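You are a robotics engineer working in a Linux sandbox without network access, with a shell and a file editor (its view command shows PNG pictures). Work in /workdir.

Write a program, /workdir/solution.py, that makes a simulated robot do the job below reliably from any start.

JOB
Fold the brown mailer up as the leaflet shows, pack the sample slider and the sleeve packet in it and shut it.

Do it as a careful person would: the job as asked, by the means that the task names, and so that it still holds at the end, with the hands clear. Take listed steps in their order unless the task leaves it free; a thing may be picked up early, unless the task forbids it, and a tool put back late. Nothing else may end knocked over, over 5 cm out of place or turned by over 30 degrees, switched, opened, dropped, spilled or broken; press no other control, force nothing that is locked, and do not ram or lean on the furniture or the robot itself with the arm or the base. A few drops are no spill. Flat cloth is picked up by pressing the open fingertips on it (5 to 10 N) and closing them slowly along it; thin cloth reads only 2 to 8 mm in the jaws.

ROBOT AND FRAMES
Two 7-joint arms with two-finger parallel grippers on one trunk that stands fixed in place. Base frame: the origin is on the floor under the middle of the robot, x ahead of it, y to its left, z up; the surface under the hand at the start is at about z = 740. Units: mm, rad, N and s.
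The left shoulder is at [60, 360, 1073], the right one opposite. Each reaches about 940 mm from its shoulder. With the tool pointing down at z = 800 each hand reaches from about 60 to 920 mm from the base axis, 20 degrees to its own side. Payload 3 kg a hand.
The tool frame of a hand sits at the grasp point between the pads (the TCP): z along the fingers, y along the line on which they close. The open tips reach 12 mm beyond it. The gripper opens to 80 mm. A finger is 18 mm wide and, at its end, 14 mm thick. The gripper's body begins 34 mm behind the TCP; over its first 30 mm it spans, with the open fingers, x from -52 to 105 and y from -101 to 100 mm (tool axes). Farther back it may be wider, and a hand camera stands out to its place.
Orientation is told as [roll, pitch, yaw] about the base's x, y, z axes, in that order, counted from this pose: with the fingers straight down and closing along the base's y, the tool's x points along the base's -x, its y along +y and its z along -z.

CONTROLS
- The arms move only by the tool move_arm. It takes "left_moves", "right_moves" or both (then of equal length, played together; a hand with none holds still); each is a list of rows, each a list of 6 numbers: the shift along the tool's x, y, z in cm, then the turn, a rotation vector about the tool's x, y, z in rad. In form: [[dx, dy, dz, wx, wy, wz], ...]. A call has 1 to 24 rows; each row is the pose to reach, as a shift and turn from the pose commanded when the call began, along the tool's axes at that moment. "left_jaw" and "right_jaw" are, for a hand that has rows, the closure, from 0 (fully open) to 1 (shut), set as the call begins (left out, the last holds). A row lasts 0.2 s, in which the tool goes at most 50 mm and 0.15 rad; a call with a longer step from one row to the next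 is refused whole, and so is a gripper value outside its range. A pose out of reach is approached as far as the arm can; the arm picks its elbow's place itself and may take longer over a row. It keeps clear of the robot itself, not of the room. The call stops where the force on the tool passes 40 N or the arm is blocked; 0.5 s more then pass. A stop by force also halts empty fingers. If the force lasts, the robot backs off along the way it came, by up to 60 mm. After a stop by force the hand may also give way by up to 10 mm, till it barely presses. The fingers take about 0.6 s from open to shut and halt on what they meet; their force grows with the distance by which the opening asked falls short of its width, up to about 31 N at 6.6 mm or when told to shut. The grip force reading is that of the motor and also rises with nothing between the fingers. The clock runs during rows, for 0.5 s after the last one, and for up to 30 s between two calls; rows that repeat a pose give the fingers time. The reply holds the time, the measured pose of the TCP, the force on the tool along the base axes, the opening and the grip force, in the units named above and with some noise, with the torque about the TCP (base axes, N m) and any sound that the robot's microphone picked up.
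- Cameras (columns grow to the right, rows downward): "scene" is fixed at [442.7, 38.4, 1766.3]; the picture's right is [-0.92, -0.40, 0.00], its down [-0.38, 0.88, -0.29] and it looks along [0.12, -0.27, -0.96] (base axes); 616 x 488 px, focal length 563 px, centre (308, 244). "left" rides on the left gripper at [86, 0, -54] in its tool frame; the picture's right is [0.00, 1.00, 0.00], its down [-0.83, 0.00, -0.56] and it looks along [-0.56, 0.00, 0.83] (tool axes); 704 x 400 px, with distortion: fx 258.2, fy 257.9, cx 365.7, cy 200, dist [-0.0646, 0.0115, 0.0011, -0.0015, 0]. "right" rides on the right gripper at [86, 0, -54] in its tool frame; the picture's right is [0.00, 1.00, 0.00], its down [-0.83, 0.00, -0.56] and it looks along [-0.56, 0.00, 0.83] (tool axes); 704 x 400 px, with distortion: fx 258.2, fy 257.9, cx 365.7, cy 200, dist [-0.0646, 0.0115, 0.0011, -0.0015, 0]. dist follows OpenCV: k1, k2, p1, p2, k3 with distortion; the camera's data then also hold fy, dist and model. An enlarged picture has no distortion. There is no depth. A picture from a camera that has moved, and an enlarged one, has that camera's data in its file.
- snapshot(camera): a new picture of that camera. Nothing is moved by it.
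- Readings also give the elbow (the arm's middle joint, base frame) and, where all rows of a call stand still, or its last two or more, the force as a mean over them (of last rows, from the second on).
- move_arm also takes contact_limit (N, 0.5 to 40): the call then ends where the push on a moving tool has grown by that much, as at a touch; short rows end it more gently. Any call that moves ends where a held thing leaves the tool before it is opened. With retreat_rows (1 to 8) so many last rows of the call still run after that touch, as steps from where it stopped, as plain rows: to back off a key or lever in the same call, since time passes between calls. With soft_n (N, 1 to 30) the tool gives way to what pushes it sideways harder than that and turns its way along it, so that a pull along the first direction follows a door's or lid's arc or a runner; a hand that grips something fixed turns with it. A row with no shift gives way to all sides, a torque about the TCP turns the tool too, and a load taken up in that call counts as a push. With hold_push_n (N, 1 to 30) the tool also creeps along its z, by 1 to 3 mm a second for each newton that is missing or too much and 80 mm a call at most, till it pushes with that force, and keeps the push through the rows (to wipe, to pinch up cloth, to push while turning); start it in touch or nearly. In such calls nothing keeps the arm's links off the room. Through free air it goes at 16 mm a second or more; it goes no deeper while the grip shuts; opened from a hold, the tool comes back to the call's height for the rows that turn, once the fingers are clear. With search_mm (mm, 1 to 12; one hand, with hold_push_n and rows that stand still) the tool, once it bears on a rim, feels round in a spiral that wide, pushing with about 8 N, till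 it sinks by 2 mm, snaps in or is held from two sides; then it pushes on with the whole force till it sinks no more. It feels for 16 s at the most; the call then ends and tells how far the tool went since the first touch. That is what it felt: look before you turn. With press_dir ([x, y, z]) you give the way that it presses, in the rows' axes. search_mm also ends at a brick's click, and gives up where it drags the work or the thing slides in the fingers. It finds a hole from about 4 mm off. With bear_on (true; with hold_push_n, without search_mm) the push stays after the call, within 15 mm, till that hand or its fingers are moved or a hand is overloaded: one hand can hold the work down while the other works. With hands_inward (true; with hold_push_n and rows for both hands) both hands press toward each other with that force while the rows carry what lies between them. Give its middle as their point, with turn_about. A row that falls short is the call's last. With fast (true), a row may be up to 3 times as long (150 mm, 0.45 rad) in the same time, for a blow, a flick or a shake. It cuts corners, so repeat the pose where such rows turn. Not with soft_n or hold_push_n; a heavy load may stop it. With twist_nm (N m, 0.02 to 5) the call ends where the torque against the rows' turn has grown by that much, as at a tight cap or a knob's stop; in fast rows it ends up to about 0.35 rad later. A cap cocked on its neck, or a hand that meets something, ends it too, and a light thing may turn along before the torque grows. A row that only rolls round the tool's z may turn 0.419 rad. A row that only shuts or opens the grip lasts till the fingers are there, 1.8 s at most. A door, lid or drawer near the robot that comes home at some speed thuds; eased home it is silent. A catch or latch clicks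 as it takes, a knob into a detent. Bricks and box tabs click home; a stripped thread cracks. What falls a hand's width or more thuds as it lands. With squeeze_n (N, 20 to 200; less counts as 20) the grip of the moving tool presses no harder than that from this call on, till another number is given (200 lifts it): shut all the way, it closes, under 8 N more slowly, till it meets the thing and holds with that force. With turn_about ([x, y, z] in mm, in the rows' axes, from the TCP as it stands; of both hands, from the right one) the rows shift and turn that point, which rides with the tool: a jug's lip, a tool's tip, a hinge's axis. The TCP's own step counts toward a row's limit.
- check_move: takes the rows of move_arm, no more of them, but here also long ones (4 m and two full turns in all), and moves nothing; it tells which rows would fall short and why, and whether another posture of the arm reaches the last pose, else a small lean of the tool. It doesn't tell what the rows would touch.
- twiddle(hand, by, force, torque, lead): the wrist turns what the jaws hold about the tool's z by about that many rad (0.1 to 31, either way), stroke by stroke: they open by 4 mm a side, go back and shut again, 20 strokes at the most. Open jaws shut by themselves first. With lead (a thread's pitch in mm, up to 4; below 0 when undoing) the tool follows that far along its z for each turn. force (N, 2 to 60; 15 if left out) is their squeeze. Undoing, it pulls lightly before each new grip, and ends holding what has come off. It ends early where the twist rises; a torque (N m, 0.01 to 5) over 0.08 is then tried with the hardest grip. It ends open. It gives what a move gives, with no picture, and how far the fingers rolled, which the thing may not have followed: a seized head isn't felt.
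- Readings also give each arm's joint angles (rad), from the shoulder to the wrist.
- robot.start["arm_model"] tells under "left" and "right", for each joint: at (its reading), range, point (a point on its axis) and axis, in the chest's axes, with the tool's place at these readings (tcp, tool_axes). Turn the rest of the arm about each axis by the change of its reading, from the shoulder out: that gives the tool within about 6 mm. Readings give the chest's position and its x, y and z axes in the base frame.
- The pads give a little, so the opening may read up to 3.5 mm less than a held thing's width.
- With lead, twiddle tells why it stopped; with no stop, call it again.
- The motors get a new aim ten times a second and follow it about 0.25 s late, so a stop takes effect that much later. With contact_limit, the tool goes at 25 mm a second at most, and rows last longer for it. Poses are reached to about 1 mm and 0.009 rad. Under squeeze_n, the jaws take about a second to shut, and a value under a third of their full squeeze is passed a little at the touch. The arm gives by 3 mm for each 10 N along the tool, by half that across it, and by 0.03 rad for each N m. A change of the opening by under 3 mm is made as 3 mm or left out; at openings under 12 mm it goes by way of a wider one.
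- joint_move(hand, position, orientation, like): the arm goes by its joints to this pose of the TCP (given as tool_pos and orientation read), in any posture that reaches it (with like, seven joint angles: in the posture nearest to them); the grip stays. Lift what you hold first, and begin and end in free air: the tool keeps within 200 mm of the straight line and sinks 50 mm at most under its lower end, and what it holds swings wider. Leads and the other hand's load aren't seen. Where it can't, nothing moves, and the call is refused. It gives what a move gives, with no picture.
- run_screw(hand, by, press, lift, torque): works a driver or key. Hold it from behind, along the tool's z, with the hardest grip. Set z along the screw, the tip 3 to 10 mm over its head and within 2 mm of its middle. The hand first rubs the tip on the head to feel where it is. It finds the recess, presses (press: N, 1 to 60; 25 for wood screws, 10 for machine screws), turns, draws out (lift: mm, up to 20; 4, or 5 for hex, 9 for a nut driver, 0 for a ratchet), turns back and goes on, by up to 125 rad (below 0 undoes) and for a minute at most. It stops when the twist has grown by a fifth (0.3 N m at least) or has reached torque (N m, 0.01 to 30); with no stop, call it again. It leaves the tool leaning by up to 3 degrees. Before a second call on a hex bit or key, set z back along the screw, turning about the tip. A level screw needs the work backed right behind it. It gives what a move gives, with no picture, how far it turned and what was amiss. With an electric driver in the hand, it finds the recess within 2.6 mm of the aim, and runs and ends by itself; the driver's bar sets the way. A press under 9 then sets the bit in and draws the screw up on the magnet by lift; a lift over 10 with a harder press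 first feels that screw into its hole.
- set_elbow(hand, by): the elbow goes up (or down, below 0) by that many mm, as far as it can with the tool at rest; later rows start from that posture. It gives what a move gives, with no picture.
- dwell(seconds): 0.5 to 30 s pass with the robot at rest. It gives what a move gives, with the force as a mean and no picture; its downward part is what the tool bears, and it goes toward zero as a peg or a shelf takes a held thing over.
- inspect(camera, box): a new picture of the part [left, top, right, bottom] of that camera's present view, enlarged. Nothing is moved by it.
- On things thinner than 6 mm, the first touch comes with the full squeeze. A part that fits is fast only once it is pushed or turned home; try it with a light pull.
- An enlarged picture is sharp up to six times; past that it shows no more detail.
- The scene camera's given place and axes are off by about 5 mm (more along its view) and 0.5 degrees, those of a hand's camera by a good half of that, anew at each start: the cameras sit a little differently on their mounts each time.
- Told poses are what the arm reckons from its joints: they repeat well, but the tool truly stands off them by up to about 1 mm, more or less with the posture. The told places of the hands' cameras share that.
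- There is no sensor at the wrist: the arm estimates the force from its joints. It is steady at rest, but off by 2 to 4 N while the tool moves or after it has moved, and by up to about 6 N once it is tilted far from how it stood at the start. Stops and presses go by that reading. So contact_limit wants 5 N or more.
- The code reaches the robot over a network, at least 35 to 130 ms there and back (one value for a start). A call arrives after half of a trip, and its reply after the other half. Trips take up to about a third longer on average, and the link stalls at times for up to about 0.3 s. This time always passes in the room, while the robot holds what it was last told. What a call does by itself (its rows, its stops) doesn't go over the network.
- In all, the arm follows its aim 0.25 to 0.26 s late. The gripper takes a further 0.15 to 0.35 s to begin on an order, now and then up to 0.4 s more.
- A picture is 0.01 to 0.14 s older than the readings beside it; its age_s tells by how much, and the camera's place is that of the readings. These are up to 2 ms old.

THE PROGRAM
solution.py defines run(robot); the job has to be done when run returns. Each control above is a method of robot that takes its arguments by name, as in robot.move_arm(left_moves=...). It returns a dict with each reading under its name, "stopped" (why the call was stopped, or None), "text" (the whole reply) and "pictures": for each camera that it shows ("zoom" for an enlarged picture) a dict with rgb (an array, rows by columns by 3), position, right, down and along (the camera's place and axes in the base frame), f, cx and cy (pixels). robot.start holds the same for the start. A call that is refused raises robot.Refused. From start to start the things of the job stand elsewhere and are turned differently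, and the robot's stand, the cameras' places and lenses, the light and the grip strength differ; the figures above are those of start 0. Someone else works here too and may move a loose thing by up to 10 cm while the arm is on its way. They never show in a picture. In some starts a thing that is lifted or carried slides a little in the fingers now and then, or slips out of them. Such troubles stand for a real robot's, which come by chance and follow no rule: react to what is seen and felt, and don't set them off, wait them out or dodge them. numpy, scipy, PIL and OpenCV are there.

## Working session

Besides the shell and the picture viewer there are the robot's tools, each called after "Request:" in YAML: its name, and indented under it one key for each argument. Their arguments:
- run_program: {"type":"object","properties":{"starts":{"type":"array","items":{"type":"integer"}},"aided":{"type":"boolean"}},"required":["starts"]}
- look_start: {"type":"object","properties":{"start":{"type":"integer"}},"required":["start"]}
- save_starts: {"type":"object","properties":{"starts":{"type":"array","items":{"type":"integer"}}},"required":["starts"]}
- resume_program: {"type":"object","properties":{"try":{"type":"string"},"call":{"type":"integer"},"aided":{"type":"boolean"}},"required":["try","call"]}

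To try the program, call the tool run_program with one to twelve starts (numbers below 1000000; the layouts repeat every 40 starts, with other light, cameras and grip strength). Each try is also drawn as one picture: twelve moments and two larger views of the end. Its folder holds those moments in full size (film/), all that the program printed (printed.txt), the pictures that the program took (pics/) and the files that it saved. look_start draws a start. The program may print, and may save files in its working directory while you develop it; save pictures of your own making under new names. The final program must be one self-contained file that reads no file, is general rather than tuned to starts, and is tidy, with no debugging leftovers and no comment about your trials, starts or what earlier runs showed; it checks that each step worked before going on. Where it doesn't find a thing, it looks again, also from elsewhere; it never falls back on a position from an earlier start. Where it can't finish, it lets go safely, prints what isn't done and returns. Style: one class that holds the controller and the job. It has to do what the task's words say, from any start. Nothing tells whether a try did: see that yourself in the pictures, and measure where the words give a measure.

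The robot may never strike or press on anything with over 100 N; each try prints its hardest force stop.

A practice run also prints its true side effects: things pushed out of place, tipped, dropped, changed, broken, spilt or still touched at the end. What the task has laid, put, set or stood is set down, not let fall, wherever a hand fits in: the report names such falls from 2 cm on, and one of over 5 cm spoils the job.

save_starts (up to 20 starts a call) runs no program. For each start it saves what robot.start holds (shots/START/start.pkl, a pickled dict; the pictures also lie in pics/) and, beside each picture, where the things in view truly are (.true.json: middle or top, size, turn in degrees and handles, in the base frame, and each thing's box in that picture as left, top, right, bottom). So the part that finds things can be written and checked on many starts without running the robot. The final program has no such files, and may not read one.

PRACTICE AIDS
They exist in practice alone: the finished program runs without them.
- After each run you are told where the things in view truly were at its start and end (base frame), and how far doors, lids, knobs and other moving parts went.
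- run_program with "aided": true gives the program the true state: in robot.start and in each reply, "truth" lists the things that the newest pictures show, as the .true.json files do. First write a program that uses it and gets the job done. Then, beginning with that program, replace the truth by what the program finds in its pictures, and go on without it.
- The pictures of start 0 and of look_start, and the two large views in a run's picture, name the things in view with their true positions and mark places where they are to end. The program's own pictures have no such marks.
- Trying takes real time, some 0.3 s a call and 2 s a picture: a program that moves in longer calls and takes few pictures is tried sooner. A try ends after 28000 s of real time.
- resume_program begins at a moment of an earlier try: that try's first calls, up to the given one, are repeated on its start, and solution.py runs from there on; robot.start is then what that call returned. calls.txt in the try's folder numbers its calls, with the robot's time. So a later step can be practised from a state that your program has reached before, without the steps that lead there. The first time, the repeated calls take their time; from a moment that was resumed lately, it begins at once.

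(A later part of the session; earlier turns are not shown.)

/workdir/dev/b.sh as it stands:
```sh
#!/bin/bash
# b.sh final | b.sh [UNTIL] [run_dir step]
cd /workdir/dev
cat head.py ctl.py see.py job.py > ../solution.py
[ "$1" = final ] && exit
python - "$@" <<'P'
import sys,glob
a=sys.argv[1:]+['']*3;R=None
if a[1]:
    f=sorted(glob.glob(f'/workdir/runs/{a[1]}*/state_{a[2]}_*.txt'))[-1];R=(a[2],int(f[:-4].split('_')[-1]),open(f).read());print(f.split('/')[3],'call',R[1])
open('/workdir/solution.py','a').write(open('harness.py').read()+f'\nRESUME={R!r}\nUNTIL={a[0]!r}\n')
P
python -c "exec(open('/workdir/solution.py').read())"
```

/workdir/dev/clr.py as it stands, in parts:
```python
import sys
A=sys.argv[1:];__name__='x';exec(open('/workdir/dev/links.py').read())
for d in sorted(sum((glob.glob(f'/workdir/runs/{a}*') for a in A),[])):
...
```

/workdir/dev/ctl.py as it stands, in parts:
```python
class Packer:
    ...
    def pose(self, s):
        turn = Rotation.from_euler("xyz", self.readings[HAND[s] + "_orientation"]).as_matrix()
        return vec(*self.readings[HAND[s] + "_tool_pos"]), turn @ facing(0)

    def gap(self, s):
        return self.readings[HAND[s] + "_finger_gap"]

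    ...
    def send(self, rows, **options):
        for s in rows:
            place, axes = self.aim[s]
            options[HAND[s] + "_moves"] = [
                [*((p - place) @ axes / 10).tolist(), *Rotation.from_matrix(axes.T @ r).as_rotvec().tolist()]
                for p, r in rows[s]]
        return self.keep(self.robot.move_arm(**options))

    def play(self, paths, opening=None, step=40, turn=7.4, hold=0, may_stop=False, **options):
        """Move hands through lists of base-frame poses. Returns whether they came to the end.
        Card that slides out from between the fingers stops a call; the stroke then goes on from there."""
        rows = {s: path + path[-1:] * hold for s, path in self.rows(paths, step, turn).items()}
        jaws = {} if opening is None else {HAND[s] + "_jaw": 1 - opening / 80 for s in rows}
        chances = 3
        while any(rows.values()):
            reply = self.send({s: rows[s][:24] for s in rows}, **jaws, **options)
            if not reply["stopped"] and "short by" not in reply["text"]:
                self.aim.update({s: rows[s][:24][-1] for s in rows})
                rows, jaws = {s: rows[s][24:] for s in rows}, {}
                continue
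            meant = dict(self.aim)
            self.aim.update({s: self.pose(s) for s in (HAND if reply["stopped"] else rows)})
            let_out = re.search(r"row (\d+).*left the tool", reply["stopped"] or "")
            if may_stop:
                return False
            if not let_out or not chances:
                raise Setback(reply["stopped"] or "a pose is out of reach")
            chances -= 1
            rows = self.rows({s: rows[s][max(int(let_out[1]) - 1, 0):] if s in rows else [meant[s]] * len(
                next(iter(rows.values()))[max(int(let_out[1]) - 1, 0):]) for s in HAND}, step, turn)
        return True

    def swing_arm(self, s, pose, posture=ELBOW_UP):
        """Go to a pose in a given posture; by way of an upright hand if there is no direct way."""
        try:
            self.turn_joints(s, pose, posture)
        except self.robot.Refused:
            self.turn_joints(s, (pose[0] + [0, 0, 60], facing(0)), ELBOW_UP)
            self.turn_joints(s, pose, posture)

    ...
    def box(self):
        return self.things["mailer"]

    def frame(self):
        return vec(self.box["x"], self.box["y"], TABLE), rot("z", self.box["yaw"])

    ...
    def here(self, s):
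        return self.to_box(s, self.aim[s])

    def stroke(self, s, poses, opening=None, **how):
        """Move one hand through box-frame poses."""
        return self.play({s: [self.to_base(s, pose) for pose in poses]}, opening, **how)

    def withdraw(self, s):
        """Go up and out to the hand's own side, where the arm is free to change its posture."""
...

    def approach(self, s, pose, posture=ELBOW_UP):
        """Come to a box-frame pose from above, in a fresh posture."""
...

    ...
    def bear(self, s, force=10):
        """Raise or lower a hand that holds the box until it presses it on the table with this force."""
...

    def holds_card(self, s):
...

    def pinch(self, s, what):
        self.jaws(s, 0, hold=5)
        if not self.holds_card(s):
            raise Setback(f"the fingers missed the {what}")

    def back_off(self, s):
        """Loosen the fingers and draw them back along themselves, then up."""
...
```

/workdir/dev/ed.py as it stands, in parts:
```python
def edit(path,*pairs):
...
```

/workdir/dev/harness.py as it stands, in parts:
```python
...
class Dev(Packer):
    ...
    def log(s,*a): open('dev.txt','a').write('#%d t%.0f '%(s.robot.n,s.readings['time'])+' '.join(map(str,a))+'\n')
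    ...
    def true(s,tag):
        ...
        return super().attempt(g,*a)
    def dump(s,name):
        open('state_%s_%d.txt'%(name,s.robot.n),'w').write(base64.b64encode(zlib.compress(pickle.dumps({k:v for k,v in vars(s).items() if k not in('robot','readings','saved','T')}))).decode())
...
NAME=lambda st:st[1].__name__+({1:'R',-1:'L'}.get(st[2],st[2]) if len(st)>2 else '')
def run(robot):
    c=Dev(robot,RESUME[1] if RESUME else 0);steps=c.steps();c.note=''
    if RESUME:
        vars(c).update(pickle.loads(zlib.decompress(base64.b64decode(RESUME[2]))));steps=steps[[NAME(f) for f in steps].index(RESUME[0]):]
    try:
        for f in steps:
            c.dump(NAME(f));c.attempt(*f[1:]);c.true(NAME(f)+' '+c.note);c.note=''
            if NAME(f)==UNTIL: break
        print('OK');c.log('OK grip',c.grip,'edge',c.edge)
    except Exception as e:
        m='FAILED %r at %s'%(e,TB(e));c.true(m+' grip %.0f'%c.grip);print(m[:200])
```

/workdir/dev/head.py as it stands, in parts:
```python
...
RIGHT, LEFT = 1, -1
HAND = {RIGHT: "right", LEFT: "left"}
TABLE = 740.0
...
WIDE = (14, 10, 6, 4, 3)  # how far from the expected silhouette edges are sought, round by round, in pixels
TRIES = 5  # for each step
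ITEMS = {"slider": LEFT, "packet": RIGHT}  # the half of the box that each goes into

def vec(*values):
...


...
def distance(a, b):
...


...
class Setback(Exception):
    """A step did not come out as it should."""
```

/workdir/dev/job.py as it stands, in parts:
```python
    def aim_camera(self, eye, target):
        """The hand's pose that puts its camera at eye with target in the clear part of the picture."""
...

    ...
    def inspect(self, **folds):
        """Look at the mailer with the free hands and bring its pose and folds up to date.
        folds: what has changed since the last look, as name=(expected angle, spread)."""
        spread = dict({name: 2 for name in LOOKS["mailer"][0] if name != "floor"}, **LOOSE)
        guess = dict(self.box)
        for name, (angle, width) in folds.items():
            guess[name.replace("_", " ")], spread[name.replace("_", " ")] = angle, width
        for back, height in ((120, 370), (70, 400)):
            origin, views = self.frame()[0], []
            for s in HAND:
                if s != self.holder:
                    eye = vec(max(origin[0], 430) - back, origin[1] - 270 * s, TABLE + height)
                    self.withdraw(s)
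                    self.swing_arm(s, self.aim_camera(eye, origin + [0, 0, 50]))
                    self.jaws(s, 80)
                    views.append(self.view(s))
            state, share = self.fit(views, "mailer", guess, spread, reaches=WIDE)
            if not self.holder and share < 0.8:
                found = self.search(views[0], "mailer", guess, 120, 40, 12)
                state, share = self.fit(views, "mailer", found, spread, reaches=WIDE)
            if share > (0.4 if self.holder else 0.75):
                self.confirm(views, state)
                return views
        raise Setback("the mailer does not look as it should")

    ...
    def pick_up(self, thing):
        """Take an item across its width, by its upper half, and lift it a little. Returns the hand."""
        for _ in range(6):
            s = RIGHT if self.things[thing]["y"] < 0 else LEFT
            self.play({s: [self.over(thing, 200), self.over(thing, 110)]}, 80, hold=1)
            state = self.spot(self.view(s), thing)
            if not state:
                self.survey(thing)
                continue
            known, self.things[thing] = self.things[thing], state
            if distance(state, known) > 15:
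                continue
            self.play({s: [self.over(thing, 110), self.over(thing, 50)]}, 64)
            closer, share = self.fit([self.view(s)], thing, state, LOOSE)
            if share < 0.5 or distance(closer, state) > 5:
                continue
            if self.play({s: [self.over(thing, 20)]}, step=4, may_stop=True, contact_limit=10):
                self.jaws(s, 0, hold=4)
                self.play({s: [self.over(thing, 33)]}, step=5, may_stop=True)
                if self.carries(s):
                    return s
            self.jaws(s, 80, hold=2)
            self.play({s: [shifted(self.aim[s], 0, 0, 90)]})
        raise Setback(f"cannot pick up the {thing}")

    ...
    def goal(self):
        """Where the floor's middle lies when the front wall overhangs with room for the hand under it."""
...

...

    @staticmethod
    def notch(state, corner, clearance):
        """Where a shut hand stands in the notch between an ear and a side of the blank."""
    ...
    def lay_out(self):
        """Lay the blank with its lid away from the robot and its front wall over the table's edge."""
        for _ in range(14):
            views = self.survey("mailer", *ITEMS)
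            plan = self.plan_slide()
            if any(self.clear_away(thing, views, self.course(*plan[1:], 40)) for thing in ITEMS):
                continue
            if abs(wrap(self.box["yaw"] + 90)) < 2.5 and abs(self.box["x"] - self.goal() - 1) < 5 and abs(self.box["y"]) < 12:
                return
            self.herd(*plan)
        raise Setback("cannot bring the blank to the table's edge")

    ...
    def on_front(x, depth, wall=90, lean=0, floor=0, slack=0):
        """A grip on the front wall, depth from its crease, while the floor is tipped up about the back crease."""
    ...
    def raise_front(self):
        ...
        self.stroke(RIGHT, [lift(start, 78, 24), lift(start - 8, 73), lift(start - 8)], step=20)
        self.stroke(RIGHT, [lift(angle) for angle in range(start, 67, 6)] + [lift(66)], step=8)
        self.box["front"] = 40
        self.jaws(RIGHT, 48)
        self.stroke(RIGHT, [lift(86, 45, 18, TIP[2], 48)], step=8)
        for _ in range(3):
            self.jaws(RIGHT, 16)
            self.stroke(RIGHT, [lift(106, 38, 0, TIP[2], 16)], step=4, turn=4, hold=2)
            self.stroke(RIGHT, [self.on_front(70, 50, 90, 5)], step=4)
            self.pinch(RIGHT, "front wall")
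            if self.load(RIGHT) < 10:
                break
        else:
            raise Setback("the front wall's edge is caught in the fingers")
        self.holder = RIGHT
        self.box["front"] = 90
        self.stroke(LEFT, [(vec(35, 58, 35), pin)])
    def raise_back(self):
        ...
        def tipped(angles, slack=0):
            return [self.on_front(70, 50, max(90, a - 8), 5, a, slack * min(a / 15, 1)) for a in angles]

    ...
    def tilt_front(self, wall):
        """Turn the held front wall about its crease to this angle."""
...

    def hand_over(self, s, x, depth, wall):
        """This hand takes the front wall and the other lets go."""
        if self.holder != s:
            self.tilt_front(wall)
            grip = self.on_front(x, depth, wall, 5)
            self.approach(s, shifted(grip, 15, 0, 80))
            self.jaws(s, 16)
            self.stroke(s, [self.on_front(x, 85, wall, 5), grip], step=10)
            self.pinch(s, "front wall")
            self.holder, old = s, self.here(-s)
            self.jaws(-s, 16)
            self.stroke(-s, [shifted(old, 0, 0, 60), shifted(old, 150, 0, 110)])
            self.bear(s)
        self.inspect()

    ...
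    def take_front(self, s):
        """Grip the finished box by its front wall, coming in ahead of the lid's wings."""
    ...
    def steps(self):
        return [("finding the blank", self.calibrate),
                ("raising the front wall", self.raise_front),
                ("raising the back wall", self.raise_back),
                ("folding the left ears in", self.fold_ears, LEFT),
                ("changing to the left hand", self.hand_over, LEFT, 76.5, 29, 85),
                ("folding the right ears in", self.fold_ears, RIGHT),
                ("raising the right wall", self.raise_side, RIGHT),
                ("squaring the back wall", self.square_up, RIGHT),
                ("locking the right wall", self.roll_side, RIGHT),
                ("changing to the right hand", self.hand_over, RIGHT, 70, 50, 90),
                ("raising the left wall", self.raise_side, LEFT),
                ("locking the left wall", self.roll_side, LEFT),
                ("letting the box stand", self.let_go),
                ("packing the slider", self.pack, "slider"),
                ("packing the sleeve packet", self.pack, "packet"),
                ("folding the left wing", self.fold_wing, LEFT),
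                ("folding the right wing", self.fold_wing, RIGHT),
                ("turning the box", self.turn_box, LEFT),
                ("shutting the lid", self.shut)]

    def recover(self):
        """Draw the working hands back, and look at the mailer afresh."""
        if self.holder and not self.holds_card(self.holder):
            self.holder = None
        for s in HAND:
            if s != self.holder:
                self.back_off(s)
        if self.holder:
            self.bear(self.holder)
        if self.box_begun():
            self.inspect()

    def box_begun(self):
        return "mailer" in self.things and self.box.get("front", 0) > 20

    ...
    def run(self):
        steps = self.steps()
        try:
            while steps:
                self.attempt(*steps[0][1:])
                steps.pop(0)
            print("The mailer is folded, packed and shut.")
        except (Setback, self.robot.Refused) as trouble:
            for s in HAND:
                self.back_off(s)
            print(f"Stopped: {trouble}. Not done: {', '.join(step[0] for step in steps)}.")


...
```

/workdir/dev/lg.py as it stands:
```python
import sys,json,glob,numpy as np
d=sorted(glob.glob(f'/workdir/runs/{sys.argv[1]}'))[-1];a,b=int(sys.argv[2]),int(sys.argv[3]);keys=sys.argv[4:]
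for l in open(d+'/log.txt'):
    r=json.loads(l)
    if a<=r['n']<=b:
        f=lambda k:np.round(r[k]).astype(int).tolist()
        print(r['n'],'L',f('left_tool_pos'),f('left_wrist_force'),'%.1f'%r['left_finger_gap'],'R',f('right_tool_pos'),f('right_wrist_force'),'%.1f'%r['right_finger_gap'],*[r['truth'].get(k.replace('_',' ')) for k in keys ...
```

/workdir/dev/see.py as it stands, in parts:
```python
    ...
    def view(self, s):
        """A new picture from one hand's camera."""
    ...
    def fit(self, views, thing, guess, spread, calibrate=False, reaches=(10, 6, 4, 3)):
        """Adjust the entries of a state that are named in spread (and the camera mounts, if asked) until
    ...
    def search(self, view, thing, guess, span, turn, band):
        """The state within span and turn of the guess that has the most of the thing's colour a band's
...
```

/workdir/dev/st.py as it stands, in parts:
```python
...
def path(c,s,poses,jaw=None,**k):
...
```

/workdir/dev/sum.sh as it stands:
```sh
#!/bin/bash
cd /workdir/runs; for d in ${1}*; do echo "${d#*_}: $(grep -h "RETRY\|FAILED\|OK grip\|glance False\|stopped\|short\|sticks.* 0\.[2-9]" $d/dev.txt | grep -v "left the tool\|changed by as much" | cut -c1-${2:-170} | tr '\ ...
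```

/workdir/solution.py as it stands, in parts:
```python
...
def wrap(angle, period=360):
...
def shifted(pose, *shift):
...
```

```bash
cd /workdir && python dev/lg.py 076_start35 244 263 | cut -c1-230; python dev/lg.py 076_start23 244 258 | cut -c1-230; python dev/lg.py 076_start31 200 214 | cut -c1-230
```

```text
244 L [433, 80, 777] [1, 1, 2] 20.0 R [376, -74, 789] [-2, -1, 9] 2.7
245 L [433, 81, 777] [0, 6, 4] 17.0 R [376, -74, 789] [-2, -2, 9] 2.7
246 L [434, 83, 777] [-1, 5, 5] 13.8 R [376, -74, 789] [0, -2, 6] 2.7
247 L [433, 84, 777] [0, 4, 4] 11.9 R [376, -74, 789] [-1, -2, 6] 2.7
248 L [434, 85, 777] [0, 4, 4] 11.1 R [376, -74, 789] [-2, -2, 8] 2.7
249 L [434, 85, 777] [2, 2, 3] 11.6 R [376, -74, 789] [-2, -3, 8] 2.7
250 L [434, 85, 776] [1, 2, 4] 9.5 R [377, -74, 789] [-1, -2, 10] 2.7
251 L [433, 83, 775] [-2, 0, 0] 15.4 R [377, -74, 789] [-1, -1, 8] 2.7
252 L [433, 84, 775] [0, 2, 1] 9.7 R [377, -74, 789] [0, -1, 7] 2.7
253 L [434, 84, 772] [-3, 6, 18] 10.0 R [377, -74, 789] [0, -2, 6] 2.7
254 L [433, 84, 774] [0, 1, -3] 9.7 R [377, -75, 789] [-1, -3, 8] 2.7
255 L [434, 84, 771] [-6, 8, 28] 10.0 R [377, -74, 789] [2, -1, 6] 2.7
256 L [433, 84, 774] [1, 3, -3] 9.7 R [377, -75, 789] [-2, -5, 10] 2.7
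257 L [433, 83, 776] [0, 0, 0] 23.5 R [377, -74, 789] [0, -1, 8] 2.7
258 L [434, 189, 882] [0, 0, 0] 23.5 R [377, -74, 789] [1, 0, 7] 2.7
259 L [434, 189, 882] [0, 0, 0] 23.5 R [377, -74, 789] [0, 0, 1] 2.2
260 L [434, 189, 882] [0, 0, 0] 37.5 R [377, -74, 789] [0, 1, 0] 2.2
261 L [434, 189, 961] [0, 0, 1] 37.5 R [377, -74, 789] [0, 1, 0] 2.2
262 L [434, 189, 960] [0, 0, 0] 37.5 R [377, -74, 789] [-3, 1, 12] 2.4
263 L [431, 283, 960] [1, -1, 0] 37.5 R [378, -74, 789] [-2, 0, 11] 2.4
244 L [430, 83, 776] [0, -3, 0] 21.4 R [376, -71, 790] [-2, 0, 9] 2.7
245 L [430, 84, 776] [0, 4, 4] 19.1 R [376, -72, 790] [-2, -1, 8] 2.7
246 L [430, 85, 777] [0, 6, 3] 16.4 R [376, -72, 790] [-4, -2, 10] 2.7
247 L [430, 87, 777] [2, 4, 2] 14.0 R [376, -72, 790] [-3, -2, 8] 2.7
248 L [430, 88, 777] [3, 1, 3] 12.5 R [376, -72, 790] [-4, -2, 10] 2.7
249 L [430, 89, 777] [2, 0, -1] 10.9 R [376, -71, 791] [-1, 3, 1] 2.7
250 L [431, 87, 776] [0, 2, -1] 9.4 R [376, -72, 791] [-1, 0, -1] 2.7
251 L [430, 88, 776] [3, 2, -1] 9.4 R [376, -72, 790] [-4, -1, 10] 2.7
252 L [430, 88, 776] [2, 2, -1] 9.4 R [376, -72, 790] [-5, -2, 13] 2.7
253 L [430, 87, 776] [1, 0, 0] 15.2 R [376, -72, 790] [-4, -2, 13] 2.7
254 L [430, 88, 776] [1, 2, 0] 9.8 R [376, -72, 790] [-4, -2, 12] 2.7
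255 L [431, 87, 772] [-2, 6, 20] 10.5 R [376, -72, 790] [-3, -2, 12] 2.7
256 L [430, 87, 774] [2, 2, -4] 9.8 R [376, -72, 790] [-5, -3, 12] 2.7
257 L [431, 87, 772] [-5, 9, 28] 10.5 R [377, -72, 789] [-2, -1, 11] 2.7
258 L [430, 87, 774] [2, 3, -3] 9.8 R [376, -72, 789] [-4, -2, 12] 2.7
200 L [374, 75, 771] [1, 1, 11] 2.7 R [429, -81, 776] [-1, 1, 0] 32.2
201 L [374, 74, 771] [-1, 1, 13] 2.7 R [429, -85, 775] [0, 2, -2] 23.5
202 L [374, 74, 771] [-2, -1, 14] 2.7 R [429, -88, 776] [0, -1, 0] 19.0
203 L [374, 74, 771] [0, -1, 12] 2.7 R [429, -90, 776] [-2, -5, 3] 15.3
204 L [374, 74, 771] [-1, 2, 15] 2.9 R [429, -92, 777] [-2, -5, 4] 10.4
205 L [373, 74, 771] [2, -2, 1] 2.9 R [429, -92, 776] [-2, 2, -2] 9.8
206 L [373, 75, 771] [1, 1, 6] 2.9 R [429, -92, 776] [-2, -2, -2] 9.4
207 L [373, 75, 771] [-1, 2, 12] 2.9 R [429, -92, 776] [-2, -1, -1] 9.4
208 L [373, 75, 771] [-1, 3, 11] 2.9 R [429, -92, 776] [-1, -1, -2] 15.3
209 L [373, 75, 771] [-1, 2, 12] 2.9 R [429, -92, 776] [-1, -3, -2] 9.8
210 L [373, 75, 771] [2, 4, 16] 2.9 R [430, -91, 772] [-7, -6, 17] 10.4
211 L [373, 75, 771] [1, 5, 14] 2.9 R [430, -92, 774] [-1, -1, -5] 9.9
212 L [373, 74, 771] [1, 4, 15] 2.9 R [431, -91, 772] [-8, -8, 28] 10.5
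213 L [373, 75, 771] [1, 4, 14] 2.7 R [429, -92, 774] [0, -4, -5] 9.8
214 L [373, 74, 771] [2, 1, 14] 2.7 R [430, -92, 776] [-1, -1, -1] 23.7
```

```bash
cd /workdir && cat dev/lg.py; grep -h -B3 -A3 "closer 0\.[045]" runs/076*/dev.txt | cut -c1-170
```

```text
import sys,json,glob,numpy as np
d=sorted(glob.glob(f'/workdir/runs/{sys.argv[1]}'))[-1];a,b=int(sys.argv[2]),int(sys.argv[3]);keys=sys.argv[4:]
for l in open(d+'/log.txt'):
    r=json.loads(l)
    if a<=r['n']<=b:
        f=lambda k:np.round(r[k]).astype(int).tolist()
        print(r['n'],'L',f('left_tool_pos'),f('left_wrist_force'),'%.1f'%r['left_finger_gap'],'R',f('right_tool_pos'),f('right_wrist_force'),'%.1f'%r['right_finger_gap'],*[r['truth'].get(k.replace('_',' ')) for k in keys])
#288 t554   ! heard: click, click
#302 t576 roll_sideL  sh0.69 true-est(-1.3 0.4 z2 0.5) Ltop=89 Linner=91 Louter=90 Lbe=90
#312 t591 let_go  sh1.00 true-est(0.6 -0.3 z1 0.2) 
#316 t598     closer 0.00 0.0
#322 t604     closer 0.84 1.5
#325 t610 pick_up slider true-est(0.6 -0.3 z1 0.2) 
#328 t614     glance True 1.00 true-est(0.6 -0.3 z1 0.2) 
--
#283 t532 pick_up slider true-est(-0.7 -0.4 z1 0.1) 
#286 t536     glance True 1.00 true-est(-0.7 -0.4 z1 0.1) 
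#298 t558 packslider  sh1.00 true-est(-0.6 -0.2 z1 0.1)  S[-34, 1, 11, -90] P[337, 181, 8, -10]
#302 t564     closer 0.04 1.9
#311 t575     closer 0.78 0.7
#314 t581 pick_up packet true-est(-0.6 -0.2 z1 0.1) 
#317 t585     glance True 0.99 true-est(-0.6 -0.2 z1 0.1) 
--
#294 t536 pick_up slider true-est(0.9 0.9 z1 0.2) 
#297 t539     glance True 1.00 true-est(0.9 0.9 z1 0.2) 
#309 t560 packslider  sh1.00 true-est(1.1 0.2 z1 0.3)  S[-34, 3, 11, -90] P[259, 281, 8, -50]
#313 t566     closer 0.00 0.0
#319 t573     closer 0.80 0.3
#322 t578 pick_up packet true-est(1.1 0.2 z1 0.3) 
#325 t584     glance True 1.00 true-est(1.1 0.2 z1 0.3) 
--
#20 t38 calibrate  true-est(-0.5 -3.2 z1 -0.5) 
#27 t53     closer 0.84 0.4
#30 t59 pick_up slider true-est(-0.9 -0.7 z1 -0.3) 
#40 t76     closer 0.51 0.6
#43 t82 pick_up packet true-est(-0.8 -0.6 z1 -0.3) 
#45 t84   ! stopped in row 5 (right hand): the force on the tool changed by as much as was asked; the commanded pose now lies on the row's line, as far along as the tool 
#62 t109 herd 0 true-est(-42.0 -94.4 z2 -2.3) 
--
#289 t561 pick_up slider true-est(-1.0 -1.5 z1 -0.4) 
#292 t564     glance True 0.98 true-est(-1.0 -1.5 z1 -0.4) 
#304 t586 packslider  sh0.99 true-est(-0.9 -1.2 z1 -0.4)  S[-33, 2, 11, -90] P[408, 16, 8, 87]
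#308 t592     closer 0.49 0.8
#312 t596     closer 0.59 0.6
#315 t603 pick_up packet true-est(-0.9 -1.2 z1 -0.4) 
#318 t606     glance True 1.00 true-est(-0.9 -1.2 z1 -0.4) 
#330 t631 packpacket  sh0.99 true-est(-1.4 -1.2 z1 -0.5)  S[-33, 2, 11, -90] P[35, 1, 11, -89]
```

```bash
cd /workdir/runs && for d in 06[5-9]* 07*; do [ -f $d/dev.txt ] || continue; n=$(grep -c "passed its limit" $d/dev.txt); m=$(grep -c "slipped out" $d/dev.txt); l=$(grep -c "left the tool" $d/dev.txt); if [ $n -gt 0 -o $m -gt 0 ]; then echo "$d stops=$n slips=$m left=$l: $(grep -A1 "passed its limit" $d/dev.txt | grep -v '^--' | cut -c1-62 | tr '\n' '|')"; fi; done; ls | wc -l
```

```text
066_start0 stops=2 slips=0 left=0: #92 t161   ! stopped in row 14 (right hand): the force on the |#92 t161 FAILED Setback('stopped in row 14 (right hand): the f|
066_start1 stops=2 slips=0 left=0: #89 t145   ! stopped in row 6 (left hand): the force on the to|#89 t145 FAILED Setback('stopped in row 6 (left hand): the for|
066_start10 stops=2 slips=0 left=0: #97 t167   ! stopped in row 1 (left hand): the force on the to|#97 t167 FAILED Setback('stopped in row 1 (left hand): the for|
066_start18 stops=2 slips=0 left=0: #183 t370   ! stopped in row 1 (left hand): the force on the t|#183 t370 FAILED Setback('stopped in row 1 (left hand): the fo|
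066_start38 stops=2 slips=0 left=0: #112 t189   ! stopped in row 4 (right hand): the force on the |#112 t189 FAILED Setback('stopped in row 4 (right hand): the f|
066_start39 stops=2 slips=0 left=1: #231 t468   ! stopped in row 2 (right hand): the force on the |#231 t468 FAILED Setback('stopped in row 2 (right hand): the f|
068_start24 stops=2 slips=0 left=0: #231 t452   ! stopped in row 4 (right hand): the force on the |#231 t452 FAILED Setback('stopped in row 4 (right hand): the f|
071_start1 stops=2 slips=0 left=3: #138 t260   ! stopped in row 4 (left hand): the force on the t|#138 t260 RETRY Setback('stopped in row 4 (left hand): the for|#159 t293 hand_overL  sh0.75 true-est(0.8 -3.4 z2 0.5) |
071_start39 stops=2 slips=0 left=0: #86 t162   ! stopped in row 19 (right hand): the force on the |#86 t162 RETRY Setback('stopped in row 19 (right hand): the fo|#97 t181 FAILED Setback('the mailer does not look as it should|
072_start0 stops=4 slips=0 left=0: #82 t132   ! stopped in row 5 (right hand): the force on the t|#82 t132 RETRY Setback('stopped in row 5 (right hand): the for|#100 t160 herd 0 true-est(-0.6 -19.1 z2 -5.6) front=45|#150 t241   ! stopped in row 6 (left hand): the force on the t|#150 t241 FAILED Setback('stopped in row 6 (left hand): the fo|
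072_start10 stops=2 slips=0 left=1: #270 t525   ! stopped in row 2 (right hand): the force on the |#270 t525 RETRY Setback('stopped in row 2 (right hand): the fo|#272 t531   ! heard: click, click|
072_start12 stops=7 slips=0 left=0: #116 t187   ! stopped in row 5 (right hand): the force on the |#116 t187 RETRY Setback('stopped in row 5 (right hand): the fo|#132 t214   ! stopped in row 2 (left hand): the force on the t|#133 t215 herd 0 true-est(-7.7 -18.4 z2 6.2) front=38|#169 t273   ! stopped in row 6 (left hand): the force on the t|#169 t273 RETRY Setback('stopped in row 6 (left hand): the for|#171 t278   ! right hand out of reach, approached as far as th|#194 t323   ! stopped in row 6 (left hand): the force on the t|#194 t323 FAILED Setback('stopped in row 6 (left hand): the fo|
072_start39 stops=6 slips=0 left=0: #74 t128   ! stopped in row 5 (right hand): the force on the t|#74 t128 RETRY Setback('stopped in row 5 (right hand): the for|#93 t159 herd 0 true-est(-1.8 -27.6 z2 -4.0) front=47|#122 t212   ! stopped in row 6 (left hand): the force on the t|#122 t212 RETRY Setback('stopped in row 6 (left hand): the for|#140 t241 herd 0 true-est(-4.7 -34.7 z2 -10.5) front=31|#176 t304   ! stopped in row 6 (left hand): the force on the t|#176 t304 FAILED Setback('stopped in row 6 (left hand): the fo|
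072_start8 stops=0 slips=1 left=4: 
073_start23 stops=1 slips=2 left=4: #248 t484   ! stopped in row 2 (right hand): the force on the |#251 t488   ! heard: click, click|
075_start28 stops=1 slips=0 left=1: #270 t510   ! stopped in row 2 (right hand): the force on the |#283 t529 roll_sideL Rtop~81(88) Rinner~99(91) Ltop~81(89) Lin|
075_start31 stops=0 slips=2 left=4: 
076_start23 stops=1 slips=1 left=2: #249 t490   ! stopped in row 2 (right hand): the force on the |#265 t516 roll_sideL  sh0.69 true-est(-2.0 -0.3 z2 0.0) Ltop=8|
076_start31 stops=1 slips=0 left=1: #205 t394   ! stopped in row 2 (left hand): the force on the t|#209 t400   ! heard: click, click|
076_start35 stops=2 slips=2 left=4: #259 t483   ! stopped in row 1 (right hand): the force on the |#259 t483 RETRY Setback('stopped in row 1 (right hand): the fo|#271 t499 roll_sideL lid~3(-1) sh0.56 true-est(-4.4 -1.6 z6 0.|
146
```

```bash
cd /workdir/runs && sed -n 256,262p 076_start35/calls.txt | cut -c1-400; grep -h "left the tool" 07[3-6]*/dev.txt | sed 's/^#[0-9]* t[0-9]*//' | sed 's/row [0-9]*/row N/' | cut -c1-200 | sort | uniq -c; for d in 076*; do echo "$d $(grep -B0 -A1 "left the tool" $d/dev.txt | grep -v '^--' | cut -c1-40 | tr '\n' '|')"; done
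```

```text
256 479.9 s move_arm
257 480.9 s move_arm
258 482.4 s move_arm
259 483.0 s move_arm
260 485.0 s move_arm
261 486.9 s move_arm
262 488.1 s move_arm
     40    ! stopped in row N (left hand): the held thing left the tool; the commanded pose is now the measured one
     12    ! stopped in row N (right hand): the held thing left the tool; the commanded pose is now the measured one
076_start12 #229 t452   ! stopped in row 3 (right ha|#235 t462   ! heard: click, click|#451 t868   ! stopped in row 2 (left han|#467 t899 shut lid~89(91) tuck~90(88) sh|
076_start14 #418 t797   ! stopped in row 2 (left han|#435 t828 shut lid~89(92) tuck~90(88) sh|
076_start17 #237 t464   ! stopped in row 3 (left han|#247 t478 roll_sideL  sh0.70 true-est(-1|#390 t760   ! stopped in row 2 (left han|#406 t791 shut lid~89(91) tuck~90(89) sh|
076_start23 #284 t546   ! stopped in row 4 (left han|#284 t546 RETRY Setback('the slider slip|#432 t836   ! stopped in row 2 (left han|#448 t867 shut lid~90(92) tuck~90(88) sh|
076_start26 #228 t469   ! stopped in row 4 (left han|#236 t481   ! heard: click, click|#393 t787   ! stopped in row 2 (left han|#409 t818 shut lid~88(91) tuck~90(89) sh|
076_start31 #427 t794   ! stopped in row 1 (left han|#442 t823 shut lid~89(91) tuck~90(89) sh|
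076_start34 #419 t826   ! stopped in row 2 (left han|#435 t856 shut lid~89(91) tuck~90(89) sh|
076_start35 #241 t456   ! stopped in row 4 (left han|#250 t469   ! heard: click, click|#291 t528   ! stopped in row 4 (left han|#291 t528 RETRY Setback('the slider slip|#338 t603   ! stopped in row 6 (right ha|#338 t603 RETRY Setback('the packet slip|#464 t850   ! stopped in row 2 (left han|#480 t879 shut lid~88(90) tuck~90(89) sh|
076_start37 #230 t457   ! stopped in row 4 (left han|#239 t471   ! heard: click, click|#395 t773   ! stopped in row 2 (left han|#411 t802 shut lid~91(91) tuck~90(88) sh|
076_start8 #413 t841   ! stopped in row 2 (left han|#429 t872 shut lid~89(91) tuck~90(89) sh|
```

```bash
cd /workdir && python dev/lg.py 076_start35 252 283 mailer front left_inner | cut -c1-200; sed -n '/^#250/,/^#300/p' runs/076_start35/dev.txt | cut -c1-200; python - <<'P'
import json
for l in open('/workdir/runs/076_start35/log.txt'):
    r=json.loads(l)
    if 255<=r['n']<=263: print(r['n'],r['right_tool_pos'],r['right_orientation'],r['right_torque'],r['right_gripper_force'])
P
```

```text
252 L [433, 84, 775] [0, 2, 1] 9.7 R [377, -74, 789] [0, -1, 7] 2.7 [431.0, -5.0, 742.0, -90.0] 90.0 99.0
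253 L [434, 84, 772] [-3, 6, 18] 10.0 R [377, -74, 789] [0, -2, 6] 2.7 [431.0, -5.0, 741.0, -90.0] 89.9 92.6
254 L [433, 84, 774] [0, 1, -3] 9.7 R [377, -75, 789] [-1, -3, 8] 2.7 [431.0, -5.0, 742.0, -90.0] 90.2 92.4
255 L [434, 84, 771] [-6, 8, 28] 10.0 R [377, -74, 789] [2, -1, 6] 2.7 [431.0, -5.0, 741.0, -91.0] 89.9 90.3
256 L [433, 84, 774] [1, 3, -3] 9.7 R [377, -75, 789] [-2, -5, 10] 2.7 [431.0, -5.0, 743.0, -90.0] 90.5 90.3
257 L [433, 83, 776] [0, 0, 0] 23.5 R [377, -74, 789] [0, -1, 8] 2.7 [430.0, -5.0, 742.0, -90.0] 90.3 90.0
258 L [434, 189, 882] [0, 0, 0] 23.5 R [377, -74, 789] [1, 0, 7] 2.7 [430.0, -4.0, 742.0, -90.0] 90.2 90.0
259 L [434, 189, 882] [0, 0, 0] 23.5 R [377, -74, 789] [0, 0, 1] 2.2 [431.0, -3.0, 746.0, -90.0] 89.9 90.0
260 L [434, 189, 882] [0, 0, 0] 37.5 R [377, -74, 789] [0, 1, 0] 2.2 [431.0, -3.0, 746.0, -90.0] 89.9 90.0
261 L [434, 189, 961] [0, 0, 1] 37.5 R [377, -74, 789] [0, 1, 0] 2.2 [431.0, -3.0, 746.0, -90.0] 89.9 90.0
262 L [434, 189, 960] [0, 0, 0] 37.5 R [377, -74, 789] [-3, 1, 12] 2.4 [431.0, -3.0, 745.0, -90.0] 89.9 90.0
263 L [431, 283, 960] [1, -1, 0] 37.5 R [378, -74, 789] [-2, 0, 11] 2.4 [431.0, -3.0, 745.0, -90.0] 89.9 90.0
264 L [351, 172, 1090] [-1, -1, -1] 37.5 R [378, -74, 789] [-2, 1, 10] 2.4 [432.0, -3.0, 745.0, -90.0] 89.9 90.0
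265 L [352, 172, 1090] [-1, 0, -1] 79.9 R [378, -74, 789] [-1, 0, 10] 2.4 [432.0, -3.0, 745.0, -90.0] 89.9 90.0
267 L [352, 172, 1090] [-1, 0, -1] 79.9 R [377, -74, 789] [-2, 0, 10] 2.4 [432.0, -3.0, 746.0, -90.0] 89.9 90.0
268 L [433, 283, 960] [-1, 0, 0] 79.9 R [378, -74, 789] [-2, 0, 11] 2.4 [432.0, -3.0, 746.0, -90.0] 89.9 90.0
269 L [353, 172, 1090] [0, -1, 1] 79.9 R [378, -74, 789] [-1, 0, 11] 2.4 [432.0, -3.0, 746.0, -90.0] 89.9 90.0
270 L [353, 172, 1090] [-1, -1, 1] 79.9 R [378, -74, 789] [-1, 0, 10] 2.4 [432.0, -3.0, 746.0, -90.0] 89.9 90.0
272 L [353, 172, 1090] [-1, -1, 1] 79.9 R [378, -74, 789] [0, 0, -1] 79.9 [426.0, -4.0, 741.0, -88.0] 89.6 90.0
273 L [354, 172, 1090] [0, 0, 1] 79.9 R [318, -74, 833] [0, 0, 0] 79.9 [426.0, -4.0, 741.0, -88.0] 89.6 90.0
274 L [354, 172, 1090] [-1, 0, 1] 79.9 R [432, -297, 960] [-1, 1, 0] 79.9 [426.0, -4.0, 741.0, -88.0] None 90.0
275 L [354, 172, 1090] [-2, 0, 1] 79.9 R [354, -186, 1090] [0, -1, 0] 79.9 [426.0, -4.0, 741.0, -88.0] None 90.0
276 L [354, 172, 1090] [-2, 0, 1] 79.9 R [354, -186, 1090] [0, -1, 0] 79.9 [426.0, -4.0, 741.0, -88.0] None 90.0
278 L [433, 283, 960] [-2, -1, 0] 79.9 R [354, -186, 1090] [0, 0, 0] 79.9 [426.0, -4.0, 741.0, -88.0] None 90.0
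279 L [353, 172, 1090] [-1, 0, 0] 79.9 R [354, -186, 1090] [0, 0, 0] 79.9 [426.0, -4.0, 741.0, -88.0] None 90.0
280 L [354, 172, 1090] [-1, 0, 0] 79.9 R [354, -186, 1090] [0, 0, 0] 79.9 [426.0, -4.0, 741.0, -88.0] None 90.0
282 L [663, 334, 850] [-2, 0, 0] 79.9 R [354, -186, 1090] [-1, 0, 1] 79.9 [426.0, -4.0, 741.0, -88.0] None None
283 L [663, 334, 850] [-2, 0, 0] 79.9 R [354, -186, 1090] [-1, 0, 1] 79.9 [426.0, -4.0, 741.0, -88.0] None None
#250 t469   ! heard: click, click
#259 t483   ! stopped in row 1 (right hand): the force on the tool passed its limit at 40 N (the readings are from after the stop); the commanded pose is now the measured one
#259 t483 RETRY Setback('stopped in row 1 (right hand): the force on the tool passed its limit at 40 N (the readings are from after the stop); the commanded pose is now the measured one') at roll_side
#271 t499 roll_sideL lid~3(-1) sh0.56 true-est(-4.4 -1.6 z6 0.8) 
#281 t512 let_go  sh0.99 true-est(-1.8 -1.3 z1 -0.1) 
#286 t520     closer 0.84 0.8
#289 t526 pick_up slider true-est(-1.8 -1.3 z1 -0.1) 
#291 t528   ! stopped in row 4 (left hand): the held thing left the tool; the commanded pose is now the measured one
#291 t528 RETRY Setback('the slider slipped out of the fingers') at pack:733 > carry:724 true-est(-1.8 -1.3 z1 -0.1) 
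#311 t557     closer 0.84 0.1
#314 t562 pick_up slider true-est(-1.8 -1.4 z1 -0.2) 
#317 t566     glance True 1.00 true-est(-1.8 -1.4 z1 -0.2) 
#329 t588 packslider  sh0.99 true-est(-1.6 -1.2 z1 -0.2)  S[-33, 3, 11, -90] P[439, 161, 8, 26]
#333 t595     closer 0.77 0.5
#336 t601 pick_up packet true-est(-1.6 -1.2 z1 -0.2) 
#338 t603   ! stopped in row 6 (right hand): the held thing left the tool; the commanded pose is now the measured one
#338 t603 RETRY Setback('the packet slipped out of the fingers') at pack:733 > carry:724 true-est(-1.6 -1.2 z1 -0.2) 
#357 t630     closer 0.69 0.4
#360 t636 pick_up packet true-est(-1.8 -1.4 z1 -0.1) 
#363 t639     glance True 0.99 true-est(-1.8 -1.4 z1 -0.1) 
#375 t660 packpacket  sh1.00 true-est(-1.3 -1.1 z1 0.7)  S[-35, 3, 11, 89] P[34, 2, 11, -90]
#401 t712 fold_wingL Lwing~89(90) sh0.99 true-est(-1.1 -1.1 z1 -0.2) Lwing=90
#427 t763 fold_wingR Rwing~90(91) sh0.91 true-est(-2.1 -1.4 z1 -0.0) Rwing=91
#445 t797 turn_boxL  sh0.98 true-est(0.7 -1.3 z1 0.5) 
#464 t850   ! stopped in row 2 (left hand): the held thing left the tool; the commanded pose is now the measured one
#480 t879 shut lid~88(90) tuck~90(89) sh0.96 true-est(2.0 -0.5 z1 -0.0) back=91 lid=90 tuck=89 S[-36, 1, 11, -89] P[34, 1, 11, -89]
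#480 t879 OK grip 37.8 edge 338.0
255 [376.7, -74.4, 788.8] [-0.007, -0.089, 1.564] [-0.52, -0.02, -0.33] 37.2
256 [376.6, -74.8, 788.9] [-0.007, -0.097, 1.566] [0.18, -0.06, -0.21] 36.8
257 [376.7, -74.2, 788.8] [-0.006, -0.087, 1.566] [-0.11, -0.08, -0.09] 36.9
258 [376.6, -74.0, 788.7] [-0.004, -0.087, 1.569] [-0.14, -0.15, -0.13] 36.8
259 [376.8, -74.4, 788.8] [-0.002, -0.087, 1.567] [-0.21, -0.1, -0.13] 36.9
260 [376.9, -74.5, 788.8] [-0.002, -0.087, 1.567] [-0.16, -0.08, -0.12] 36.9
261 [376.8, -74.4, 788.9] [-0.002, -0.087, 1.567] [-0.11, -0.12, -0.11] 37.0
262 [377.2, -74.4, 788.7] [-0.002, -0.082, 1.566] [-0.32, -0.02, -0.17] 37.0
263 [377.5, -74.4, 788.8] [-0.002, -0.084, 1.568] [-0.31, -0.01, -0.16] 37.3
```

```bash
cd /workdir/dev && mkdir -p bak2 && cp head.py ctl.py see.py job.py harness.py bak2/ && cat ed.py && python - <<'P'
import sys; sys.path.insert(0,'/workdir/dev')
from ed import edit
s=open('ctl.py').read()
a=s.index('        """Move hands through lists of base-frame poses.'); b=s.index('    def swing_arm')
s=s[:a]+'''        """Move hands through lists of base-frame poses. Returns whether they came to the end. A stroke goes on
        if it was only stopped by card that slid out of the fingers or jolted the hand that holds the box."""
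        rows = {s: path + path[-1:] * hold for s, path in self.rows(paths, step, turn).items()}
        jaws = {} if opening is None else {HAND[s] + "_jaw": 1 - opening / 80 for s in rows}
        chances = 2 if self.holder in paths else 3
        while any(rows.values()):
            reply = self.send({s: rows[s][:24] for s in rows}, **jaws, **options)
            stop = reply["stopped"] or ""
            if not stop and "short by" not in reply["text"]:
                self.aim.update({s: rows[s][:24][-1] for s in rows})
                rows, jaws = {s: rows[s][24:] for s in rows}, {}
                continue
            meant = dict(self.aim)
            self.aim.update({s: self.pose(s) for s in (HAND if stop else rows)})
            if may_stop:
                return False
            row = re.search(r"row (\\d+)", stop)
            harmless = self.holds_card(self.holder) if self.holder in paths else "left the tool" in stop
            if not (row and harmless and chances):
                raise Setback(stop or "a pose is out of reach")
            chances -= 1
            rest = {s: rows[s][max(int(row[1]) - 1, 0):] for s in rows}
            count = max(map(len, rest.values()))
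            rows = self.rows({s: rest.get(s, [meant[s]] * count) for s in HAND}, step, turn)
        return True

'''+s[b:]
s=s.replace('        chances = 2 if self.holder in paths else 3\n','        chances = 3\n')
open('ctl.py','w').write(s)
edit('ctl.py',('''    def pinch(self, s, what):''','''    def holds_box(self, s):
        return s == self.holder and self.holds_card(s)

    def pinch(self, s, what):'''))
edit('head.py',('''ITEMS = {''','''HOLD = {RIGHT: (70, 50), LEFT: (76.5, 29)}  # where a hand holds the front wall: from its middle and from its crease
ITEMS = {'''))
edit('job.py',
('''        for back, height in ((120, 370), (70, 400)):
            origin, views = self.frame()[0], []
            for s in HAND:
                if s != self.holder:
                    eye = vec(max(origin[0], 430) - back, origin[1] - 270 * s, TABLE + height)
                    self.withdraw(s)
                    self.swing_arm(s, self.aim_camera(eye, origin + [0, 0, 50]))
                    self.jaws(s, 80)
                    views.append(self.view(s))
            state, share = self.fit(views, "mailer", guess, spread, reaches=WIDE)
            if not self.holder and share < 0.8:
                found = self.search(views[0], "mailer", guess, 120, 40, 12)
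                state, share = self.fit(views, "mailer", found, spread, reaches=WIDE)
            if share > (0.4 if self.holder else 0.75):
''','''        free = [s for s in HAND if not self.holds_box(s)]
        held = len(free) == 1
        for back, height in ((120, 370), (70, 400)):
            origin, views = self.frame()[0], []
            for s in free:
                eye = vec(max(origin[0], 430) - back, origin[1] - 270 * s, TABLE + height)
                self.withdraw(s)
                self.swing_arm(s, self.aim_camera(eye, origin + [0, 0, 50]))
                self.jaws(s, 80)
                views.append(self.view(s))
            state, share = self.fit(views, "mailer", guess, spread, reaches=WIDE)
            if not held and share < 0.8:
                found = self.search(views[0], "mailer", guess, 120, 40, 12)
                state, share = self.fit(views, "mailer", found, spread, reaches=WIDE)
            if share > (0.4 if held else 0.75):
'''),
('share < 0.5 or distance(closer','share < 0.35 or distance(closer'),
)
P
grep -n "self.holder" *.py | grep -v "^e[0-9]\|^t\|^x\|harness" | cut -c1-150; awk 'length>120{print FILENAME": "FNR": "length}' head.py ctl.py see.py job.py
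```

```text
def edit(path,*pairs):
    s=open(path).read()
    for p in pairs:
        if len(p)==2:
            assert s.count(p[0])==1,(s.count(p[0]),p[0]);s=s.replace(*p)
        else:
            i=s.index(p[0]);k=s.index(p[1],i) if p[1] else len(s);s=s[:i]+p[2]+s[k:]
    open(path,'w').write(s)
ctl.py:12:        self.holder = None
ctl.py:73:            harmless = self.holds_card(self.holder) if self.holder in paths else "left the tool" in stop
ctl.py:159:        return s == self.holder and self.holds_card(s)
job.py:336:        self.holder = RIGHT
job.py:366:        self.play({self.holder: [shifted(self.aim[self.holder], x - self.box["x"], 0, 0)]}, step=15)
job.py:401:        start = self.here(self.holder)
job.py:404:        self.stroke(self.holder, [turned(start, "x", turn * (i + 1) / count, (0, -54, 0)) for i in range(count)])
job.py:409:        if self.holder != s:
job.py:416:            self.holder, old = s, self.here(-s)
job.py:524:        if self.holder == s:
job.py:530:        self.holder = s
job.py:535:        if self.holder:
job.py:536:            s, self.holder = self.holder, None
job.py:660:        if self.holder and not self.holds_card(self.holder):
job.py:661:            self.holder = None
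job.py:663:            if s != self.holder:
job.py:665:        if self.holder:
job.py:666:            self.bear(self.holder)
job.py: 294: 126
```

```bash
cd /workdir/dev && cp bak2/job.py job.py && python - <<'P'
import sys; sys.path.insert(0,'/workdir/dev')
from ed import edit
edit('ctl.py',
('''    def holds_box(self, s):
        return s == self.holder and self.holds_card(s)

''',''),
('''        self.holder = None
''','''        self.holder = None  # the hand that holds the box by its front wall
        self.loser = None  # the hand that has to take the front wall again
'''),
('''            if not stop and "short by" not in reply["text"]:
''','''            if self.holder and self.gap(self.holder) < 1:
                self.aim, self.loser, self.holder = {s: self.pose(s) for s in HAND}, self.holder, None
                raise Setback("the front wall slipped out of the fingers")
            if not stop and "short by" not in reply["text"]:
'''),
('''            harmless = self.holds_card(self.holder) if self.holder in paths else "left the tool" in stop
            if not (row and harmless and chances):
''','''            if not (row and chances and ("left the tool" in stop or self.holder in paths)):
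'''))
edit('job.py',
('share < 0.5 or distance(closer','share < 0.35 or distance(closer'),
('''            if abs(wrap(self.box["yaw"] + 90)) < 2.5 and abs(self.box["x"] - self.goal() - 1) < 5 and abs(self.box["y"]) < 12:
                return
''','''            errors = wrap(self.box["yaw"] + 90), self.box["x"] - self.goal() - 1, self.box["y"]
            if (np.abs(errors) < [2.5, 5, 12]).all():
                return
'''),
('    def hand_over(self, s, x, depth, wall):','    @staticmethod\n    def lower_tip','''    def grip_front(self, s, opening):
        """Take the front wall from above, near this hand's end of it."""
        (x, depth), wall = HOLD[s], self.box["front"]
        grip = self.on_front(x, depth, wall, 5)
        self.approach(s, shifted(grip, 15, 0, 80))
        self.jaws(s, opening)
        self.stroke(s, [self.on_front(x, 85, wall, 5), grip], step=10)
        self.pinch(s, "front wall")
        self.holder = s

    def hand_over(self, s, wall):
        """This hand takes the front wall and the other lets go."""
        if self.holder != s:
            self.tilt_front(wall)
            self.grip_front(s, 16)
            old = self.here(-s)
            self.jaws(-s, 16)
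            self.stroke(-s, [shifted(old, 0, 0, 60), shifted(old, 150, 0, 110)])
            self.bear(s)
        self.inspect()

'''),
('self.hand_over, LEFT, 76.5, 29, 85)','self.hand_over, LEFT, 85)'),
('self.hand_over, RIGHT, 70, 50, 90)','self.hand_over, RIGHT, 90)'),
('[self.on_front(70, 50, 90, 5)], step=4)','[self.on_front(*HOLD[RIGHT], 90, 5)], step=4)'),
('            return [self.on_front(70, 50, max(90, a - 8), 5, a, slack * min(a / 15, 1)) for a in angles]','            return [self.on_front(*HOLD[RIGHT], max(90, a - 8), 5, a, slack * min(a / 15, 1)) for a in angles]'),
('    def recover(self):','    def box_begun','''    def regain(self, s):
        """Take the front wall again after it has slipped out of the fingers."""
        wall = max(self.box["front"], 85)
        self.inspect(front=(80, 10), back=(self.box["back"], 20))
        if self.lifted:
            self.take_front(s)
        else:
            self.grip_front(s, 30)
            self.tilt_front(wall)

    def recover(self):
        """Draw the working hands back, and look at the mailer afresh."""
        for s in HAND:
            if s != self.holder:
                self.back_off(s)
        if self.loser and not self.holder:
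            self.regain(self.loser)
        self.loser = None
        if self.holder:
            self.bear(self.holder)
        if self.box_begun():
            self.inspect()

'''),
('''        except (Setback, self.robot.Refused) as trouble:
''','''        except (Setback, self.robot.Refused) as trouble:
            self.holder = None
'''))
edit('harness.py',
("            c.dump(NAME(f));c.attempt","            c.dump(NAME(f))\n            if NAME(f) in SLIP: c.lose()\n            c.attempt"),
("    def dump(s,name):","""    def lose(s):
        h,s.holder=s.holder,None;a=s.aim[h];s.jaws(h,40,hold=3);s.play({h:[shifted(a,0,0,70)]},step=10);s.jaws(h,0,hold=4);s.holder=h;s.true('LOST')
    def dump(s,name):"""))
s=open('b.sh').read().replace("UNTIL={a[0]!r}\\n'","UNTIL={a[0]!r}\\nSLIP={os.environ.get(\"SLIP\",\"\").split()!r}\\n'").replace('import sys,glob','import sys,glob,os')
open('b.sh','w').write(s)
P
SLIP="raise_back fold_earsL fold_earsR raise_sideR raise_sideL roll_sideL" ./b.sh let_go; tail -3 ../solution.py; python - <<'P'
import json,glob,numpy as np
# range of the gap of a hand that squeezes the card hard
lo=[]
for f in glob.glob('/workdir/runs/07[3-6]*/log.txt'):
    for l in open(f):
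        r=json.loads(l)
        for h in('left','right'):
            if r[h+'_gripper_force']>15 and 0.3<r[h+'_finger_gap']<5: lo.append(r[h+'_finger_gap'])
print(len(lo),np.percentile(lo,[0,0.1,1,50,99,100]))
P
```

```text
RESUME=None
UNTIL='let_go'
SLIP=['raise_back', 'fold_earsL', 'fold_earsR', 'raise_sideR', 'raise_sideL', 'roll_sideL']
6436 [2.  2.2 2.3 2.7 2.9 3. ]
```

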